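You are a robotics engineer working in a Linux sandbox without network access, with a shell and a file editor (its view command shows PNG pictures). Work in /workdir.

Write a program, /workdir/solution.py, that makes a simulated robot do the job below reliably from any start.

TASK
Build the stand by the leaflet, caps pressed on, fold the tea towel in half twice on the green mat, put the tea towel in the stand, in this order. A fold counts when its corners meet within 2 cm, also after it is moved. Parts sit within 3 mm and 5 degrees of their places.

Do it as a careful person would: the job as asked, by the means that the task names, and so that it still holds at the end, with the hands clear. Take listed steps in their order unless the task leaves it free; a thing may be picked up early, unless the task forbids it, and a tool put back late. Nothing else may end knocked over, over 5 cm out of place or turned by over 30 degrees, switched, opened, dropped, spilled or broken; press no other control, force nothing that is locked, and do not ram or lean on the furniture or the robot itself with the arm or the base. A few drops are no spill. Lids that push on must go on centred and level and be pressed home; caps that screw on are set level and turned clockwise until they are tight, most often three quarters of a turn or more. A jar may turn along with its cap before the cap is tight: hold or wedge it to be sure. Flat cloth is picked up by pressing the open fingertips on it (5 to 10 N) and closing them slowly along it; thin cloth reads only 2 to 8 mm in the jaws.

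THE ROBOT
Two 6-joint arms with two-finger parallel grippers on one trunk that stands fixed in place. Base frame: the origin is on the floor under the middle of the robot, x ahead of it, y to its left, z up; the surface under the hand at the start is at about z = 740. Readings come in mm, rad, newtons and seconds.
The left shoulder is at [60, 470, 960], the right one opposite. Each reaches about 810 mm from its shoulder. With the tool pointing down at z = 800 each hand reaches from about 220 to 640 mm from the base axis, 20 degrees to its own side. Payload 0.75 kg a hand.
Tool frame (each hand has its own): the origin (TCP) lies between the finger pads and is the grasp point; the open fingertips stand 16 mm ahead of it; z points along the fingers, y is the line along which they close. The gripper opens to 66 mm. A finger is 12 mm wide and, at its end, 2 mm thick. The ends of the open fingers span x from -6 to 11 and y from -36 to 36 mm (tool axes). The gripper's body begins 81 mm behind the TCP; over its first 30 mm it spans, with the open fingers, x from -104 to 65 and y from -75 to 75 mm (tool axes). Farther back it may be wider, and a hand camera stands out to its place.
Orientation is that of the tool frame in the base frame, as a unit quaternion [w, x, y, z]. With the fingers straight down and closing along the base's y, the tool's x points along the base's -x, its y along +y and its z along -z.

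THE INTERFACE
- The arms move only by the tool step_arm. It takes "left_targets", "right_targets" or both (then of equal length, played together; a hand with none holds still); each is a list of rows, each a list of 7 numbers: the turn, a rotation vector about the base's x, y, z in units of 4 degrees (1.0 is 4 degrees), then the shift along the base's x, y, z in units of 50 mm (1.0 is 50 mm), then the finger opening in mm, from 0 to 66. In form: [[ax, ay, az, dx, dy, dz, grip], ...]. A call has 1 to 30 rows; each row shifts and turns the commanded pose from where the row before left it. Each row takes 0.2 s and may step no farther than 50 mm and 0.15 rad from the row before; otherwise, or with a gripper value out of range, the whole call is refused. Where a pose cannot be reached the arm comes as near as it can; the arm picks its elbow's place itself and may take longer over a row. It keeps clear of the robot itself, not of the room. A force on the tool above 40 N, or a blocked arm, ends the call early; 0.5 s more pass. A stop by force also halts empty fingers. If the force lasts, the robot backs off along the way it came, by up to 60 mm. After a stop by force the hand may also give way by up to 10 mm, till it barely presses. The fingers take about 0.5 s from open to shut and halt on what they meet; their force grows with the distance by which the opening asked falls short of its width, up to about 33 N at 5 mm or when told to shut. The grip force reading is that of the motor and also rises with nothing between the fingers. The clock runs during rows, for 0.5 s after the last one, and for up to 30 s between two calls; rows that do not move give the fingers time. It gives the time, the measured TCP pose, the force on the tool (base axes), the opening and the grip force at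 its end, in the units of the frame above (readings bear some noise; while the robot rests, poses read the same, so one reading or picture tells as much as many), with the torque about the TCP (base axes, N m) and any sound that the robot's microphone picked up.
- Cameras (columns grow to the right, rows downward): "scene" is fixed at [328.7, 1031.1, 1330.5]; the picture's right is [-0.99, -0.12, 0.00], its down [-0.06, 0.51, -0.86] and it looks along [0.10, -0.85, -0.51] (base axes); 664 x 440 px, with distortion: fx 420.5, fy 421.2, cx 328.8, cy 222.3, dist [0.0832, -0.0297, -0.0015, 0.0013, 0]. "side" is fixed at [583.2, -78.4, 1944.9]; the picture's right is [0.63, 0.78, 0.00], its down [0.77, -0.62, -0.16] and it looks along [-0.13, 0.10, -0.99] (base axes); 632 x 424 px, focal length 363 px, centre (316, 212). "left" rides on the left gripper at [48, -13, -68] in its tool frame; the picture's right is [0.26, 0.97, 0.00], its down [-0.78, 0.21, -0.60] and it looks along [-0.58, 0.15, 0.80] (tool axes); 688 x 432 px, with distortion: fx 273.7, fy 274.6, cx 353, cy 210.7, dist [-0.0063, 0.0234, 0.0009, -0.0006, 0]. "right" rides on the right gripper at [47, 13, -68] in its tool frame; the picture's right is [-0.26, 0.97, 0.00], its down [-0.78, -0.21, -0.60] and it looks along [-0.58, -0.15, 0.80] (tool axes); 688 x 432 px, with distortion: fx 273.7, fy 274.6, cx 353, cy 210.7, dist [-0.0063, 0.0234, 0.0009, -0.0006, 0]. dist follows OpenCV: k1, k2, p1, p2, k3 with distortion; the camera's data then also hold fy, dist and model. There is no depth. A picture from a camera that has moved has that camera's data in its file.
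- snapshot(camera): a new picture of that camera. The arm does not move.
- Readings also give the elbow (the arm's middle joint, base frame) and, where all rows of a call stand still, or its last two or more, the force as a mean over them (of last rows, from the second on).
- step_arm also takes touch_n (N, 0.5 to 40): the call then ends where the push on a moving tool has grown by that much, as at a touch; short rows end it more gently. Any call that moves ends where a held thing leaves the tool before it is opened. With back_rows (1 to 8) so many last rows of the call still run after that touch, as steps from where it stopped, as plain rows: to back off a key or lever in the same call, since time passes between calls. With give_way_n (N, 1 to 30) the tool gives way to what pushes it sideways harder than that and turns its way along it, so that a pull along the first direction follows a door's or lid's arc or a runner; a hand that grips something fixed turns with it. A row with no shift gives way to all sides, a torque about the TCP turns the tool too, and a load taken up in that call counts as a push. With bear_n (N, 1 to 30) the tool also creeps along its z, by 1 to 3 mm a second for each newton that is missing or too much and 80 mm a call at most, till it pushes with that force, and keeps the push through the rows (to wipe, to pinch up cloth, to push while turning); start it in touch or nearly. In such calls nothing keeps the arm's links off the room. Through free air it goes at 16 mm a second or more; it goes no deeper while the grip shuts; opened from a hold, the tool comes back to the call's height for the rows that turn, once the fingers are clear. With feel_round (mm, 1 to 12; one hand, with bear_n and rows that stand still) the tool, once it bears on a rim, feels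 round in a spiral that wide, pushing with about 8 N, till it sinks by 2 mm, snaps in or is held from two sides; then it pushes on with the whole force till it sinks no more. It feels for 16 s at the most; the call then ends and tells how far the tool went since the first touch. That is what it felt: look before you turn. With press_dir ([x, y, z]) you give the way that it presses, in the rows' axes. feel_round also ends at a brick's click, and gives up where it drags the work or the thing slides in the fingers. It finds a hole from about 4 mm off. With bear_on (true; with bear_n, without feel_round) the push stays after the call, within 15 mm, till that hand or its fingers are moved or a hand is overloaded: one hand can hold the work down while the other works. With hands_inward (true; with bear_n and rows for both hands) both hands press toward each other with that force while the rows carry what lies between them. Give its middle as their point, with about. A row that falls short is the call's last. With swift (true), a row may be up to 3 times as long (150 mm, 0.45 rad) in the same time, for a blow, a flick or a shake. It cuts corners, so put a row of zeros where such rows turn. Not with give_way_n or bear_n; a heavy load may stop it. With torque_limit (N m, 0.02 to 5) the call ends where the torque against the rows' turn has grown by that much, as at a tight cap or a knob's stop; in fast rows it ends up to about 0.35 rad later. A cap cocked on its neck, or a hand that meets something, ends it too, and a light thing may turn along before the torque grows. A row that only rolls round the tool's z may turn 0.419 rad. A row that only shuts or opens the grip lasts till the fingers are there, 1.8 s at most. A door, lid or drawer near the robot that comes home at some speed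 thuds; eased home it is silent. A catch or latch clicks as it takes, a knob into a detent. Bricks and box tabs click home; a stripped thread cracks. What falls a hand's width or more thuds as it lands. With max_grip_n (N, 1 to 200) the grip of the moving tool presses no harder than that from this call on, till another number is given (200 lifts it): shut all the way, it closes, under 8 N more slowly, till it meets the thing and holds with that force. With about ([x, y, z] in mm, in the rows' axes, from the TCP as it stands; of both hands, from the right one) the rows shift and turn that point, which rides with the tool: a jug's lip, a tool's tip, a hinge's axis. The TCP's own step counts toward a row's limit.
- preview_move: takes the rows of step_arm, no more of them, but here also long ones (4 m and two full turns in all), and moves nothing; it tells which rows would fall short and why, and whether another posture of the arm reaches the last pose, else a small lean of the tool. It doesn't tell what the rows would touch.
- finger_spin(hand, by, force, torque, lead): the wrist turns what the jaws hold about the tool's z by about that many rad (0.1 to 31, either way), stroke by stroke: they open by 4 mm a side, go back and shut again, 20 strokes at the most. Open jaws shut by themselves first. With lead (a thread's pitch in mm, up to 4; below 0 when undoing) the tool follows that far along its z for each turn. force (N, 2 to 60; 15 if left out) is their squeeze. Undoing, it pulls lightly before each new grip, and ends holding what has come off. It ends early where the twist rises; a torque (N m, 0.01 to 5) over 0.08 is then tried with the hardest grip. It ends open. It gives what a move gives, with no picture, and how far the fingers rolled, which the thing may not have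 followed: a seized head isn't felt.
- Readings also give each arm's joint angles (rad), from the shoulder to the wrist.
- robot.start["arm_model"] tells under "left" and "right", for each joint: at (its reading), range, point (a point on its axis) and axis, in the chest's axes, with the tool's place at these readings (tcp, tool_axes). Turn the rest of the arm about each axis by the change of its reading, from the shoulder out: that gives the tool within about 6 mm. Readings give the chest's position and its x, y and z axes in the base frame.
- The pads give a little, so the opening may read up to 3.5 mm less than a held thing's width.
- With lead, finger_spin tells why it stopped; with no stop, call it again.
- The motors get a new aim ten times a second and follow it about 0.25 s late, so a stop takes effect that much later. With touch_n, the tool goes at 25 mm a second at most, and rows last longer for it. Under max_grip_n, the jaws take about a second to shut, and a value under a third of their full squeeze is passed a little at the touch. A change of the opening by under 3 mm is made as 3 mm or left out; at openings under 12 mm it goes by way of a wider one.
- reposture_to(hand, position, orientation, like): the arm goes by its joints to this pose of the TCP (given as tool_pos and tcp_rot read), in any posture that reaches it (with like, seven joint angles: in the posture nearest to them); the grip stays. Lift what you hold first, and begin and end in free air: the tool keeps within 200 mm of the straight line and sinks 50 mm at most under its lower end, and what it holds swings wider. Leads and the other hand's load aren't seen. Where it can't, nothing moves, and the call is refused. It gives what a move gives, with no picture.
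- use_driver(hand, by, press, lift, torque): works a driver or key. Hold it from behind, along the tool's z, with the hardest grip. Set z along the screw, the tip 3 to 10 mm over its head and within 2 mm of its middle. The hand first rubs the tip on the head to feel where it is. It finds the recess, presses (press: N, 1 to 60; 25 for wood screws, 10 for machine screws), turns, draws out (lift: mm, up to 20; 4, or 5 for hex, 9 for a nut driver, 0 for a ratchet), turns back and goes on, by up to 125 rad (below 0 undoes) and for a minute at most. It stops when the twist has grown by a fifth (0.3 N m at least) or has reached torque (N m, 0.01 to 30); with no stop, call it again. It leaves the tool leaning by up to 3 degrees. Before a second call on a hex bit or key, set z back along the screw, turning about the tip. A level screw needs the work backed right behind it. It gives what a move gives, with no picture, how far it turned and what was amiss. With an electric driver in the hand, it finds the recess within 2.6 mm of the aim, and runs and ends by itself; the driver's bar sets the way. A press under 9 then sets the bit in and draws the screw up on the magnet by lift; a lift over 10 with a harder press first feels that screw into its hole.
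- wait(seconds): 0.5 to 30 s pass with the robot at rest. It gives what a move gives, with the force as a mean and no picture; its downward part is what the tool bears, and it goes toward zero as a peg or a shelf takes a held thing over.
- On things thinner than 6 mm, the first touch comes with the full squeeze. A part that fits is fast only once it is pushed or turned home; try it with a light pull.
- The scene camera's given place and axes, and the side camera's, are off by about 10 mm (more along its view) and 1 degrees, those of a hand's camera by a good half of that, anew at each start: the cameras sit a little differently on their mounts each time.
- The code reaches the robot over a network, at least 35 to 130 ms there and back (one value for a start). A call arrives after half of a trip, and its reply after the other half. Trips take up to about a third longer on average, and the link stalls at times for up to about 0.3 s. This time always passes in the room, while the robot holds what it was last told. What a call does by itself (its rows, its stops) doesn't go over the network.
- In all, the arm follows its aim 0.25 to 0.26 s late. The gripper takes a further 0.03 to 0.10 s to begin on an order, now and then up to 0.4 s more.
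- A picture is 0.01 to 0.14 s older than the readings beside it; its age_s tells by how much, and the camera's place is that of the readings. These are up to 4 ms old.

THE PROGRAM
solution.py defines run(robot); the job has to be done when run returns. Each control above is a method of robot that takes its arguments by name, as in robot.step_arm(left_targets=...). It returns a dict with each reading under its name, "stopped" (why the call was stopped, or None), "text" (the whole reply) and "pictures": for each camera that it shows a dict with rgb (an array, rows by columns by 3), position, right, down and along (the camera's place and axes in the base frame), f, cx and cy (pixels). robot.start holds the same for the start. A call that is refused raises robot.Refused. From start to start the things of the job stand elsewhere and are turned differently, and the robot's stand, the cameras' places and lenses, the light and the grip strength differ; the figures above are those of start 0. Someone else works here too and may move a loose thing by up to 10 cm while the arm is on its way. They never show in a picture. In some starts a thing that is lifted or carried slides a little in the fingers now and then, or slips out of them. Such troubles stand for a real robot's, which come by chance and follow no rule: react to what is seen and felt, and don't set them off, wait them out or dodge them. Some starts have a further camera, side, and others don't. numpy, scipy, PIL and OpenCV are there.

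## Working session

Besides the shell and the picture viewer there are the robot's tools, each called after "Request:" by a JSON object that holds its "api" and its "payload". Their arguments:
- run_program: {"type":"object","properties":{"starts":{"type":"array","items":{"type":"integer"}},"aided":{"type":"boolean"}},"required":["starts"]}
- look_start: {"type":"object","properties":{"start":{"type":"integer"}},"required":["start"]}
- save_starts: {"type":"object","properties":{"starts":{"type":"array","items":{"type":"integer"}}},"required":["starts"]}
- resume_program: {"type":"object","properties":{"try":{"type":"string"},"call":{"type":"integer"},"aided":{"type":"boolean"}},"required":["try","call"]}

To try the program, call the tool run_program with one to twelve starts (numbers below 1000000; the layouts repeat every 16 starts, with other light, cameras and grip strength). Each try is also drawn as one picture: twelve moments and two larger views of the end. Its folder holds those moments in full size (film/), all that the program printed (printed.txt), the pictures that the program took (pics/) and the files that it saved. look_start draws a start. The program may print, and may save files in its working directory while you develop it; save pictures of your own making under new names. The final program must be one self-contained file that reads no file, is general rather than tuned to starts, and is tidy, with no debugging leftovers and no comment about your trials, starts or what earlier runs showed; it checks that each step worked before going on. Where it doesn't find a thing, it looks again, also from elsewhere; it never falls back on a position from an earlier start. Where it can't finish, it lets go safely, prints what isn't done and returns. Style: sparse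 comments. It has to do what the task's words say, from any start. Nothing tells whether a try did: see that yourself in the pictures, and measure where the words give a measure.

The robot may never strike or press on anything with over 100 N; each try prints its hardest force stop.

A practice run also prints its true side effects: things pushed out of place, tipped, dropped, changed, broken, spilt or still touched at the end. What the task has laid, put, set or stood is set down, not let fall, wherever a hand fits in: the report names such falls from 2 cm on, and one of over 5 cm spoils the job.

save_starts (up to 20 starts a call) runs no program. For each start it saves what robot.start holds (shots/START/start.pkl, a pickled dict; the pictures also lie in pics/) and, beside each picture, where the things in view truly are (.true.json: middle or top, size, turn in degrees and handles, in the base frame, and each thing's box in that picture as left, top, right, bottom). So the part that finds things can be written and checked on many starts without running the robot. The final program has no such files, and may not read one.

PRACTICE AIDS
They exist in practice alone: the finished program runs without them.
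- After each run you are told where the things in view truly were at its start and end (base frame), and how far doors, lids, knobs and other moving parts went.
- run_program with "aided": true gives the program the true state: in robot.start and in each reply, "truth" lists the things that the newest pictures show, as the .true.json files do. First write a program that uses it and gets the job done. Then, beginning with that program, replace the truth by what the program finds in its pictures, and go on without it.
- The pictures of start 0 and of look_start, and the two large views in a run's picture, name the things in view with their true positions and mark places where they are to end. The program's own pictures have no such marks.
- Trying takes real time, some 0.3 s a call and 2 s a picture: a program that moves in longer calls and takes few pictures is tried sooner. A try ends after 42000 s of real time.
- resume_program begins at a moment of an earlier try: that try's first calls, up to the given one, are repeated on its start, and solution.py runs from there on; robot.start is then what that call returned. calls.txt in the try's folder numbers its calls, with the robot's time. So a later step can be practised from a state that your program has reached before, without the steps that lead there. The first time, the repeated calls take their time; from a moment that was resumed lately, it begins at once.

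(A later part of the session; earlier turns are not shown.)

```bash
cd /workdir && python3 - <<'E'
exec(open('dev/ed.py').read())
sub('src/h_towel.py',
("def measure_end(self, arm, guess):","def measure_end(self, arm, guess, half=HALF_WIDTH):"),
("guess @ frame([0, side * HALF_WIDTH, 0]), side, (45, 45), 45, 18)","guess @ frame([0, side * half, 0]), side, (45, 45), 45, 18)"),
("abs(norm(first - second) / 2 - HALF_WIDTH) < 12","abs(norm(first - second) / 2 - half) < 12"))
E
cat > dev/e48.py <<'E'
def pinch(job, arm, spot, heading, opening, force, drift=np.zeros(3)):
    poses = [tip_pose(spot + s * drift, heading) for s in np.linspace(0, 1, int(opening / 2.4))]
    job.travel(arm, raised(poses[0], 50), raised(poses[0], 18), opening=opening)
    job.settle(arm, within=1.5)
    job.move(arm, raised(poses[0], 2), speed=30)
    push = {arm: -force * UP}
    job.move_together({arm: poses[:1] * 3}, speed=0, push=push)
    say('PRESSED', tips(arm) - spot); peek(job, 'stow')
    job.move_together({arm: poses[1:]}, speed=0, grips={arm: 0}, push=push)
    job.jaws(arm, 0, 2)
    say('SCOOP', np.r_[arm.opening, arm.force, tips(arm) - apply(arm.goal, TIP * UP)]); peek(job, 'stow')
    job.move(arm, raised(poses[-1], 15), speed=60)

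def twist(job, arm, stops, force=12):
    poses = [tip_pose(p + 4 * UP, h, rad(10)) for p, h in stops]
    job.travel(arm, raised(poses[0], 70), raised(poses[0], 16), opening=OPEN)
    job.move(arm, poses[0], speed=30)
    job.move_together({arm: poses[:1] * 2}, speed=0, push={arm: -force * UP})
    job.move_together({arm: poses[1:]}, speed=60, push={arm: -force * UP})
    arm.goal = arm.pose
    job.move(arm, raised(arm.pose, 15), raised(arm.pose, 120), speed=80)

def stow(job, V):
    arm, stand = job.right, job.stand
    ahead = bearing(stand[:, 0])
    middle, gate = apply(job.open_end, [-FOLDED[1], 0, 0]), apply(stand, [5, DOWEL_Y, 0])
    inside = lambda x, y, h, turn=0: tip_pose(apply(stand, [x, y, h]), ahead + rad(turn), rad(5))
    look_in = lambda: watch(job, job.left, apply(stand, [-10, 130, 20]), -1.2, 400, 45)
    peek(job, 'start')
    if V == 'long':
        goal = at_height(apply(stand, [5, DOWEL_Y + 150, 0]), CLOTH)
        h0 = bearing(job.open_end[:, 0]) - np.pi / 2
        twist(job, arm, [(middle + s * (goal - middle), h0 + s * (ahead + rad(95) - h0)) for s in np.linspace(0, 1, 5)])
        end, _ = job.measure_end(arm, frame(goal, rz(ahead - np.pi / 2)) @ frame([70, 0, 0]), 100)
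        watch(job, job.left, end[:3, 3] + [0, 40, 10], -1.1, 300, 45)
        job.scoop(arm, end @ HALF_TURN, 64, 2.5, 14)
        job.move(arm, tip_pose(apply(end, [-35, 0, 80]), ahead), speed=60); peek(job, 'stow'); look_in()
        for stop in (5, 100, 66), (5, 30, 55), (5, -30, 45), (5, -32, 20), (5, -20, 6):
            job.move(arm, inside(*stop), speed=60); peek(job, 'stow')
        job.move_together({arm: [inside(5, -53, 6)]}, speed=20, grips={arm: 66}); peek(job, 'stow')
    elif V == 'end':
        shift = np.array([gate[0] - middle[0], max(gate[1] + 185 - middle[1], 0), 0])
        job.drag(arm, middle + 6 * UP, middle + shift + 6 * UP, 0)
        end, _ = job.measure_end(arm, shifted(job.open_end, shift) @ frame([-2 * FOLDED[1], 0, 0]) @ HALF_TURN)
        watch(job, job.left, end[:3, 3] + [0, 40, 10], -1.1, 300, 45)
        heading = bearing(-end[:, 0])
        pinch(job, arm, apply(end, [-9, 0, 0]), heading, 62, 10)
        job.move(arm, tip_pose(apply(end, [0, 0, 80]), heading), speed=60); peek(job, 'stow'); job.shoot(arm, 'stow'); look_in()
        for stop in (5, 90, 60), (5, 0, 55), (5, -110, 50), (5, -110, 40):
            job.move(arm, inside(*stop, 90), speed=60); peek(job, 'stow')
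        job.shoot(arm, 'stow')
        job.move_together({arm: [inside(5, -110, 41, 90)] * 8}, speed=0, grips={arm: 66}); peek(job, 'stow')
    elif V == 'corner':
        goal = at_height(apply(stand, [5, DOWEL_Y + 190, 0]), CLOTH)
        h0 = bearing(job.open_end[:, 0]) - np.pi / 2
        twist(job, arm, [(middle + s * (goal - middle), h0 + s * (ahead + rad(40) - h0)) for s in np.linspace(0, 1, 5)])
        end, half = job.measure_end(arm, frame(goal, rz(ahead + rad(35) - np.pi / 2)) @ frame([100, 0, 0]))
        corner = end @ frame([0, -half, 0], rz(rad(135)))
        watch(job, job.left, corner[:3, 3] + [0, 40, 10], -1.1, 300, 45)
        heading = bearing(corner[:, 0])
        pinch(job, arm, apply(corner, [22, 0, 0]), heading, 66, 8)
        job.move(arm, tip_pose(apply(corner, [10, 0, 80]), heading), speed=60); peek(job, 'stow'); job.shoot(arm, 'stow'); look_in()
        for stop in (-15, 90, 60, 80), (-30, 0, 55, 80), (-30, -70, 50, 80), (30, -75, 50, 100), (85, -60, 45, 125), (85, -55, 8, 135):
            job.move(arm, inside(*stop), speed=60); peek(job, 'stow')
        job.shoot(arm, 'stow')
        job.move_together({arm: [raised(arm.goal, 1)] * 8}, speed=0, grips={arm: 50}); peek(job, 'stow')
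    job.move(arm, raised(arm.goal, 100), speed=80); peek(job, 'stow')
    job.look(arm, stand[:3, 3], ahead + 1.3, 330, 14, 8, 'stow')

def run(robot):
    try:
        job = restored(Job, robot, 100, 834)
        for arm in job.arms: job.aim_at(arm, arm.aim)
        V = {102: 'long', 103: 'end', 104: 'corner'}[run_number()]; say(V)
        stow(job, V)
    except Exception:
        say(traceback.format_exc())
E
python3 dev/build.py dev/devtools.py dev/e48.py
```

```text
(no output)
```

Request:
{"api": "resume_program", "payload": {"try": "100_start28", "call": 834, "aided": true}}

```text
start 28: the program ran to its end; ended at 1448 s after 17 calls; force stops 0; side effects: none; picture: runs/102_start28/film.png
truly, at the start (base frame, mm): stand middle [481.0, -457.0, 779.0], turned -79.0 degrees; long slat middle [315.0, 302.0, 745.0], turned 96.0 degrees; long slat middle [391.0, 348.0, 754.0], turned -82.0 degrees; long slat middle [434.0, 354.0, 754.0], turned -82.0 degrees; long slat middle [476.0, 360.0, 754.0], turned -82.0 degrees; short slat middle [513.0, 406.0, 754.0], turned -82.0 degrees; short slat middle [555.0, 412.0, 754.0], turned -82.0 degrees; short slat middle [597.0, 418.0, 754.0], turned -82.0 degrees; short slat middle [680.0, 393.0, 751.0], turned -69.0 degrees; price board middle [481.0, -457.0, 778.0], turned -79.0 degrees; dowel cap middle [575.0, 238.0, 758.0], turned -51.0 degrees; dowel cap middle [651.0, 239.0, 758.0], turned 46.0 degrees; tea towel middle [481.0, -37.0, 741.0], its own corners [[408.0, 201.0, 757.0], [288.0, -178.0, 741.0], [550.0, -270.0, 741.0], [668.0, 111.0, 741.0]], 100% lying open; green mat top [485.0, -70.0, 740.0], turned -90.0 degrees; stand top [481.0, -457.0, 752.0], turned -79.0 degrees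; slat board middle [497.0, 363.0, 744.0], turned -82.0 degrees
truly, at the end (base frame, mm): stand middle [478.0, -458.0, 779.0], turned -79.0 degrees; long slat middle [497.0, -557.0, 757.0], turned -169.0 degrees; long slat middle [460.0, -359.0, 757.0], turned 10.0 degrees; long slat middle [496.0, -556.0, 779.0], turned 10.0 degrees; long slat middle [460.0, -360.0, 779.0], turned 10.0 degrees; short slat middle [606.0, -434.0, 768.0], turned 100.0 degrees; short slat middle [350.0, -481.0, 768.0], turned 100.0 degrees; short slat middle [606.0, -434.0, 790.0], turned 100.0 degrees; short slat middle [350.0, -481.0, 790.0], turned 101.0 degrees; price board middle [606.0, -434.0, 822.0], turned -80.0 degrees; dowel cap middle [575.0, 238.0, 758.0], turned -51.0 degrees; dowel cap middle [651.0, 239.0, 758.0], turned 46.0 degrees; tea towel middle [420.0, -200.0, 745.0], its own corners [[313.0, -155.0, 741.0], [327.0, -144.0, 749.0], [312.0, -148.0, 742.0], [327.0, -154.0, 743.0]], 28% lying open; green mat top [485.0, -70.0, 740.0], turned -90.0 degrees; stand top [478.0, -458.0, 752.0], turned -79.0 degrees; slat board middle [497.0, 363.0, 744.0], turned -82.0 degrees
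```

Request:
{"api": "resume_program", "payload": {"try": "100_start28", "call": 834, "aided": true}}

```text
start 28: the program ran to its end; ended at 1485 s after 54 calls; force stops 0; side effects: none; picture: runs/103_start28/film.png
truly, at the start (base frame, mm): stand middle [481.0, -457.0, 779.0], turned -79.0 degrees; long slat middle [315.0, 302.0, 745.0], turned 96.0 degrees; long slat middle [391.0, 348.0, 754.0], turned -82.0 degrees; long slat middle [434.0, 354.0, 754.0], turned -82.0 degrees; long slat middle [476.0, 360.0, 754.0], turned -82.0 degrees; short slat middle [513.0, 406.0, 754.0], turned -82.0 degrees; short slat middle [555.0, 412.0, 754.0], turned -82.0 degrees; short slat middle [597.0, 418.0, 754.0], turned -82.0 degrees; short slat middle [680.0, 393.0, 751.0], turned -69.0 degrees; price board middle [481.0, -457.0, 778.0], turned -79.0 degrees; dowel cap middle [575.0, 238.0, 758.0], turned -51.0 degrees; dowel cap middle [651.0, 239.0, 758.0], turned 46.0 degrees; tea towel middle [481.0, -37.0, 741.0], its own corners [[408.0, 201.0, 757.0], [288.0, -178.0, 741.0], [550.0, -270.0, 741.0], [668.0, 111.0, 741.0]], 100% lying open; green mat top [485.0, -70.0, 740.0], turned -90.0 degrees; stand top [481.0, -457.0, 752.0], turned -79.0 degrees; slat board middle [497.0, 363.0, 744.0], turned -82.0 degrees
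truly, at the end (base frame, mm): stand middle [478.0, -458.0, 779.0], turned -79.0 degrees; long slat middle [497.0, -557.0, 757.0], turned -169.0 degrees; long slat middle [460.0, -359.0, 757.0], turned 10.0 degrees; long slat middle [496.0, -556.0, 779.0], turned 10.0 degrees; long slat middle [460.0, -360.0, 779.0], turned 10.0 degrees; short slat middle [606.0, -434.0, 768.0], turned 100.0 degrees; short slat middle [350.0, -481.0, 768.0], turned 100.0 degrees; short slat middle [606.0, -434.0, 790.0], turned 100.0 degrees; short slat middle [350.0, -481.0, 790.0], turned 100.0 degrees; price board middle [606.0, -434.0, 822.0], turned -80.0 degrees; dowel cap middle [575.0, 238.0, 758.0], turned -51.0 degrees; dowel cap middle [651.0, 239.0, 758.0], turned 46.0 degrees; tea towel middle [487.0, -490.0, 767.0], its own corners [[531.0, -385.0, 753.0], [556.0, -420.0, 756.0], [533.0, -382.0, 755.0], [534.0, -398.0, 755.0]], 25% lying open; green mat top [485.0, -70.0, 740.0], turned -90.0 degrees; stand top [478.0, -458.0, 752.0], turned -79.0 degrees
```

Request:
{"api": "resume_program", "payload": {"try": "100_start28", "call": 834, "aided": true}}

```text
start 28: the program ran to its end; ended at 1491 s after 61 calls; force stops 0; side effects: none; picture: runs/104_start28/film.png
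truly, at the start (base frame, mm): stand middle [481.0, -457.0, 779.0], turned -79.0 degrees; long slat middle [315.0, 302.0, 745.0], turned 96.0 degrees; long slat middle [391.0, 348.0, 754.0], turned -82.0 degrees; long slat middle [434.0, 354.0, 754.0], turned -82.0 degrees; long slat middle [476.0, 360.0, 754.0], turned -82.0 degrees; short slat middle [513.0, 406.0, 754.0], turned -82.0 degrees; short slat middle [555.0, 412.0, 754.0], turned -82.0 degrees; short slat middle [597.0, 418.0, 754.0], turned -82.0 degrees; short slat middle [680.0, 393.0, 751.0], turned -69.0 degrees; price board middle [481.0, -457.0, 778.0], turned -79.0 degrees; dowel cap middle [575.0, 238.0, 758.0], turned -51.0 degrees; dowel cap middle [651.0, 239.0, 758.0], turned 46.0 degrees; tea towel middle [481.0, -37.0, 741.0], its own corners [[408.0, 201.0, 757.0], [288.0, -178.0, 741.0], [550.0, -270.0, 741.0], [668.0, 111.0, 741.0]], 100% lying open; green mat top [485.0, -70.0, 740.0], turned -90.0 degrees; stand top [481.0, -457.0, 752.0], turned -79.0 degrees; slat board middle [497.0, 363.0, 744.0], turned -82.0 degrees
truly, at the end (base frame, mm): stand middle [486.0, -459.0, 779.0], turned -77.0 degrees; long slat middle [509.0, -557.0, 757.0], turned -167.0 degrees; long slat middle [464.0, -361.0, 757.0], turned 13.0 degrees; long slat middle [508.0, -557.0, 779.0], turned 13.0 degrees; long slat middle [464.0, -362.0, 779.0], turned 13.0 degrees; short slat middle [613.0, -429.0, 768.0], turned 103.0 degrees; short slat middle [359.0, -489.0, 768.0], turned 103.0 degrees; short slat middle [613.0, -429.0, 790.0], turned 103.0 degrees; short slat middle [359.0, -489.0, 790.0], turned 103.0 degrees; price board middle [613.0, -429.0, 822.0], turned -77.0 degrees; dowel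 cap middle [575.0, 238.0, 758.0], turned -51.0 degrees; dowel cap middle [651.0, 239.0, 758.0], turned 46.0 degrees; tea towel middle [503.0, -447.0, 763.0], its own corners [[393.0, -402.0, 755.0], [414.0, -389.0, 759.0], [398.0, -396.0, 756.0], [415.0, -402.0, 755.0]], 24% lying open; green mat top [485.0, -70.0, 740.0], turned -90.0 degrees; stand top [486.0, -459.0, 752.0], turned -77.0 degrees
```

```bash
cd /workdir/dev; ./lg.sh "PEEK|SCOOP|END|PRESSED" 102 103 104 | sed 's/\[\[\([^]]*\)\].*\]\] gaps/[\1] gaps/'
```

```text
== 102_start28
PEEK 837 start [460,49,741] gaps [-1,-14,2] [-1,16,-6] second [-8,16,-8] [-8,-14,0] worst 20
END right [ 520.32 -269.3   741.  ] [ 380.36 -291.78  741.  ] 141.75 -80.88 0.15
PEEK 848 end [313,-155,741] gaps [14,1,2] [-15,-4,-7] second [-14,-11,-8] [15,-6,1] worst 20
END right [ 519.58 -268.39  741.  ] [ 379.23 -289.6   741.  ] 141.94 -81.4 0.15
PEEK 851 end [313,-155,741] gaps [14,1,2] [-15,-4,-7] second [-14,-11,-8] [15,-6,1] worst 20
    raise Trouble('an end of the towel is not where it was')
<run_path>.Trouble: an end of the towel is not where it was
== 103_start28
PEEK 837 start [460,49,741] gaps [-1,-14,2] [-1,16,-6] second [-8,16,-8] [-8,-14,0] worst 20
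END right [ 515.97 -154.1   741.  ] [ 368.19 -143.84  741.  ] 148.14 -93.97 0.74
PEEK 848 end [512,55,741] gaps [-1,-14,2] [-3,16,-6] second [-10,16,-8] [-8,-14,0] worst 20
PRESSED [0.4  1.26 0.68]
PEEK 856 stow [512,55,741] gaps [-1,-14,2] [-5,18,-6] second [-9,18,-8] [-5,-14,0] worst 22
SCOOP [ 8.    0.9  -0.1  16.5  -2.25  1.72  0.32]
PEEK 860 stow [520,42,741] gaps [-1,-14,2] [-7,25,-6] second [-10,24,-8] [-4,-15,0] worst 27
PEEK 864 stow [520,1,741] gaps [-3,-13,2] [-6,38,-3] second [-9,37,-5] [-6,-14,0] worst 39
PEEK 869 stow [510,-203,741] gaps [0,-14,2] [-14,36,-3] second [-16,35,-5] [-2,-15,0] worst 39
PEEK 872 stow [518,-290,741] gaps [0,-11,4] [-18,20,-28] second [-17,13,-29] [1,-18,3] worst 39
PEEK 875 stow [533,-385,753] gaps [2,-12,2] [-21,40,-5] second [-23,36,-7] [0,-16,0] worst 45
PEEK 878 stow [531,-385,753] gaps [3,-13,2] [-22,39,-7] second [-24,36,-8] [1,-16,1] worst 45
PEEK 882 stow [531,-385,753] gaps [3,-13,2] [-23,38,-1] second [-25,35,-3] [1,-16,0] worst 44
PEEK 885 stow [531,-385,753] gaps [3,-13,2] [-23,38,-1] second [-25,35,-3] [1,-16,0] worst 44
== 104_start28
PEEK 837 start [460,49,741] gaps [-1,-14,2] [-1,16,-6] second [-8,16,-8] [-8,-14,0] worst 20
END right [ 530.38 -183.46  741.  ] [ 418.93 -282.08  741.  ] 148.82 -48.49 0.58
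PEEK 847 end [384,-45,741] gaps [9,-10,2] [-12,10,-6] second [-17,4,-8] [4,-16,0] worst 19
PRESSED [-1.52 -1.18 -2.53]
PEEK 856 stow [384,-45,741] gaps [9,-10,2] [-12,10,-6] second [-17,4,-8] [4,-16,0] worst 19
SCOOP [ 2.3   0.8   1.3  12.2  -1.68 -2.76 -2.53]
PEEK 860 stow [383,-51,741] gaps [10,-10,2] [-17,10,-6] second [-22,5,-8] [5,-15,0] worst 24
PEEK 864 stow [389,-96,741] gaps [11,-10,2] [-16,10,-5] second [-22,5,-7] [5,-15,0] worst 24
PEEK 869 stow [397,-194,741] gaps [12,-11,2] [-16,9,-6] second [-23,5,-7] [5,-15,1] worst 25
PEEK 872 stow [415,-267,741] gaps [13,-15,2] [-16,10,-3] second [-22,9,-4] [7,-16,1] worst 24
PEEK 875 stow [422,-372,811] gaps [13,-2,-16] [-16,-1,6] second [-25,1,2] [4,0,-20] worst 25
PEEK 878 stow [402,-380,783] gaps [17,-1,-10] [-18,-2,1] second [-26,-5,-6] [9,-4,-17] worst 27
PEEK 881 stow [391,-396,754] gaps [22,-1,1] [-17,-5,-4] second [-23,-11,-5] [16,-7,0] worst 26
PEEK 884 stow [389,-397,754] gaps [22,-1,1] [-17,-6,-4] second [-23,-12,-5] [16,-7,0] worst 26
PEEK 888 stow [393,-402,755] gaps [22,0,0] [-16,-7,-3] second [-21,-13,-4] [17,-6,-1] worst 25
PEEK 891 stow [393,-402,755] gaps [22,0,0] [-16,-7,-3] second [-21,-13,-4] [17,-6,-1] worst 25
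```

```bash
cd /workdir/dev; python3 t52.py 104_start28 stow "(200,0,520,200)"
```

```text
(no output)
```

View /workdir/view/a.png

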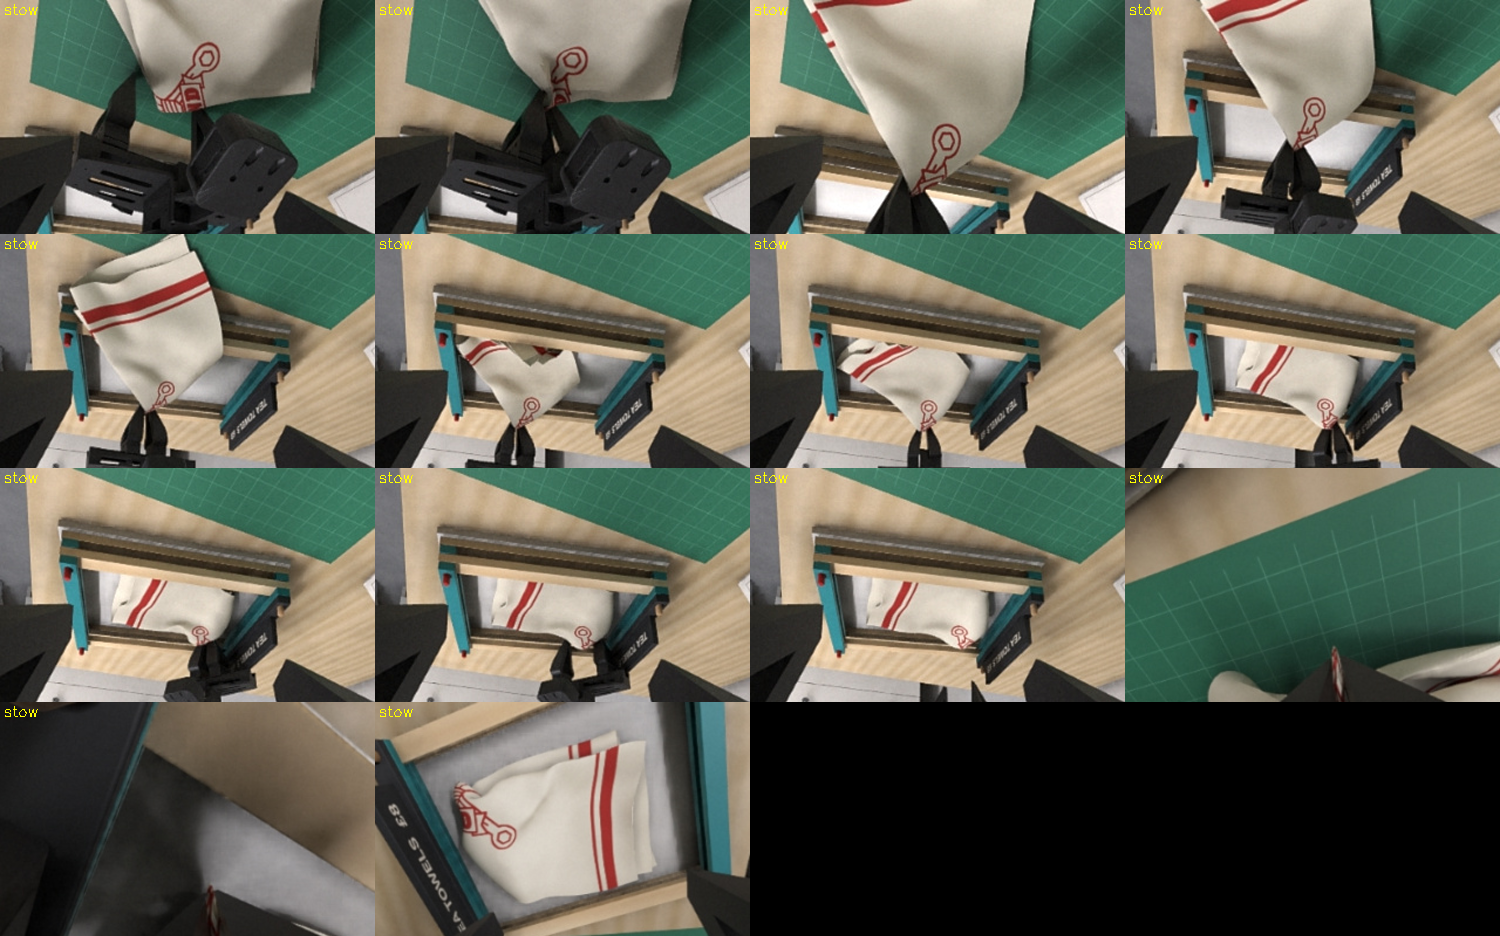

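```bash
cd /workdir/dev
./lg.sh "PEEK.*(laid1|scooped|end|low|done)|SCOOP" 095_start18 095_start25 095_start29 095_start34 095_start41 095_start45 095_start57 095_start61 096| sed 's/\[\[\([^]]*\)\].*\]\] gaps/ /' | sed 's/PEEK [0-9]* //' | awk '/^==/{printf "\n%s\n",$0;next}{printf "%s | ",$0}'
```

```text
== 095_start18
laid1   [-7,1,1] [13,8,2] | end   [-7,1,1] [13,8,2] | SCOOP [  3.5   -3.7  -10.3   23.5    2.44 -15.46   0.73] | scooped   [-5,-3,2] [13,-1,17] | end   [-3,-6,2] [16,4,5] | low   [-3,-6,2] [15,0,6] second [24,59,-8] [6,53,-12] worst 64 | done   [-3,-6,2] [2,14,-7] second [6,0,-8] [1,-20,1] worst 20 | 
== 095_start25
laid1   [-9,1,1] [7,7,1] | end   [-9,1,1] [7,7,1] | SCOOP [ 15.5   -5.3   -9.1   23.7    1.48 -11.49   0.92] | scooped   [-8,1,1] [7,-1,2] | end   [-8,0,2] [7,-11,20] | low   [-9,0,2] [10,-2,9] second [22,70,-6] [3,72,-13] worst 75 |    STOP stopped in row 2 (left hand): the force on the tool passed its limit at 45 N (the readings are from after the stop) (hand on the other arm); the commanded pose is now the measured one [] | done   [-10,0,2] [4,4,-9] second [3,-11,-12] [-11,-15,-1] worst 19 | 
== 095_start29
laid1   [-4,-8,2] [2,-3,2] | end   [-4,-8,2] [2,-3,2] | SCOOP [ 3.   -3.   10.1  23.5   2.72 15.1   1.43] | scooped   [4,-8,9] [3,0,2] | end   [-5,2,31] [5,3,1] | low   [-2,-2,20] [5,3,1] second [-12,61,10] [-19,56,29] worst 68 |    STOP stopped in row 2 (right hand): the force on the tool passed its limit at 40 N (the readings are from after the stop) (hand on the other arm); the commanded pose is now the measured one [] |    STOP stopped in row 2 (right hand): the force on the tool passed its limit at 40 N (the readings are from after the stop) (hand on the other arm); the commanded pose is now the measured one [] | done   [-25,-17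,3] [4,2,1] second [11,-6,2] [-18,-25,4] worst 31 | 
== 095_start34
laid1   [-8,0,2] [7,7,1] | end   [-8,0,2] [7,7,1] | SCOOP [  8.2   -5.5   -9.8   23.6    1.02 -12.55   1.03] | scooped   [-8,-1,2] [13,-5,0] | end   [-2,-14,2] [16,3,6] | low   [-3,-13,3] [15,6,1] second [19,70,-6] [1,51,-4] worst 73 |     raise Trouble(f'the {arm.name} arm cannot reach {pose[:3, 3].round()}') | <run_path>.Trouble: the left arm cannot reach [ 410. -153.  812.] | 
== 095_start41
laid1   [-8,2,1] [10,7,2] | end   [-8,2,1] [10,7,2] | SCOOP [ 15.1   -5.1   -9.8   22.5    1.59 -11.18   0.97] | scooped   [-8,0,1] [3,-10,6] | end   [-7,0,2] [5,-13,20] | low   [-8,0,2] [11,-6,1] second [45,79,-4] [26,85,-3] worst 92 | done   [-8,0,2] [2,5,-11] second [3,-8,-14] [-7,-13,-1] worst 16 | 
== 095_start45
laid1   [-9,-8,2] [-1,-3,1] | end   [-9,-8,2] [-1,-3,1] | SCOOP [ 9.6  -4.2   9.3  23.4   0.51 12.38  0.36] | scooped   [-4,0,-1] [-2,-2,1] | end   [-12,4,8] [0,1,2] | low   [-13,6,2] [0,0,2] second [-8,63,13] [-21,69,13] worst 74 | done   [-18,-17,-4] [1,0,2] second [2,-19,4] [-17,-36,-2] worst 40 | 
== 095_start57
laid1   [-8,2,1] [10,9,2] | end   [-8,2,1] [10,9,2] | SCOOP [  9.1   -5.1   -9.    24.8    0.28 -10.43   1.83] | scooped   [-7,-1,2] [12,17,26] |    STOP out of reach ['left hand out of reach, approached as far as the arm can: row 13 (row 13: the arm would meet the other arm; short by 26.0 mm and 0.07 rad)'] |     raise Trouble(f'a move was stopped: {stopped}') | <run_path>.Trouble: a move was stopped: out of reach | 
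== 095_start61
laid1   [-6,-6,2] [0,-2,2] | end   [-6,-6,2] [0,-2,2] | SCOOP [12.   -6.    9.   25.6  -0.52 10.38  1.52] | scooped   [-14,-5,8] [4,3,1] |    STOP out of reach ['right hand out of reach, approached as far as the arm can: row 12 (row 12: the arm would meet the other arm; short by 9.0 mm and 0.017 rad)'] |     raise Trouble(f'a move was stopped: {stopped}') | <run_path>.Trouble: a move was stopped: out of reach | 
== 096_start28
laid1   [-4,-4,1] [4,3,1] | end   [-4,-4,1] [4,3,1] | SCOOP [  4.2   -5.1   -9.    21.4    0.45 -14.06  -0.65] | scooped   [-4,-6,2] [13,-1,1] | end   [-1,-14,1] [16,4,1] | low   [-1,-14,1] [17,4,4] second [17,77,-9] [-1,59,-12] worst 79 |    STOP out of reach ['left hand out of reach, approached as far as the arm can: row 6 (row 6: the arm would meet the other arm; short by 6.0 mm and 0.0 rad)'] | 
```

```bash
cd /workdir && python3 - <<'E'
exec(open('dev/ed.py').read())
sub('src/h_towel.py',
("self.move_together({arm: poses[1:]}, speed=0, grips={arm: 0}, push=push)\n        self.jaws(arm, 0, 2)\n        say('SCOOP'",
 "say('PRESSED', tips(arm) - apply(arm.goal, TIP * UP), 'tilt', float(deg(arm.pose[2, 1]) * np.sign(arm.pose[:3, 1] @ inward)))  #dev\n        self.move_together({arm: poses[1:]}, speed=0, grips={arm: 0}, push=push, max_grip_n=P['squeeze'])\n        self.jaws(arm, 0, 2)\n        say('SCOOP', float(deg(arm.pose[2, 1]) * np.sign(arm.pose[:3, 1] @ inward))"),
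("twist=12,","twist=12, squeeze=200,"),
("        self.move(arm, shifted(poses[-1], 15 * UP - P['lag'] * inward), speed=60)\n","        self.shoot(arm, 'scooped')  #dev\n        self.move(arm, shifted(poses[-1], 15 * UP - P['lag'] * inward), speed=60)\n"))
E
cat > dev/e49.py <<'E'
VARIANTS = {6: dict(tilt2=0.7, force2=14), 7: dict(tilt2=0.7, force2=10, squeeze=12), 8: dict(tilt2=0, force2=10, squeeze=12)}
def run(robot):
    try:
        P.update(VARIANTS.get(start_number() // 16, {}))
        job = Job(robot)
        job.prepare(); job.survey_stand()
        job.fold_lengthwise(); checkpoint(job, 'fold1')
        job.fold_across(); checkpoint(job, 'fold2')
        job.look(job.right, apply(job.open_end, [-30, -30, 0]), 0.9, 170, 14, 25, 'done')
    except Exception:
        say(traceback.format_exc())
E
python3 dev/build.py dev/devtools.py dev/e49.py
```

```text
(no output)
```

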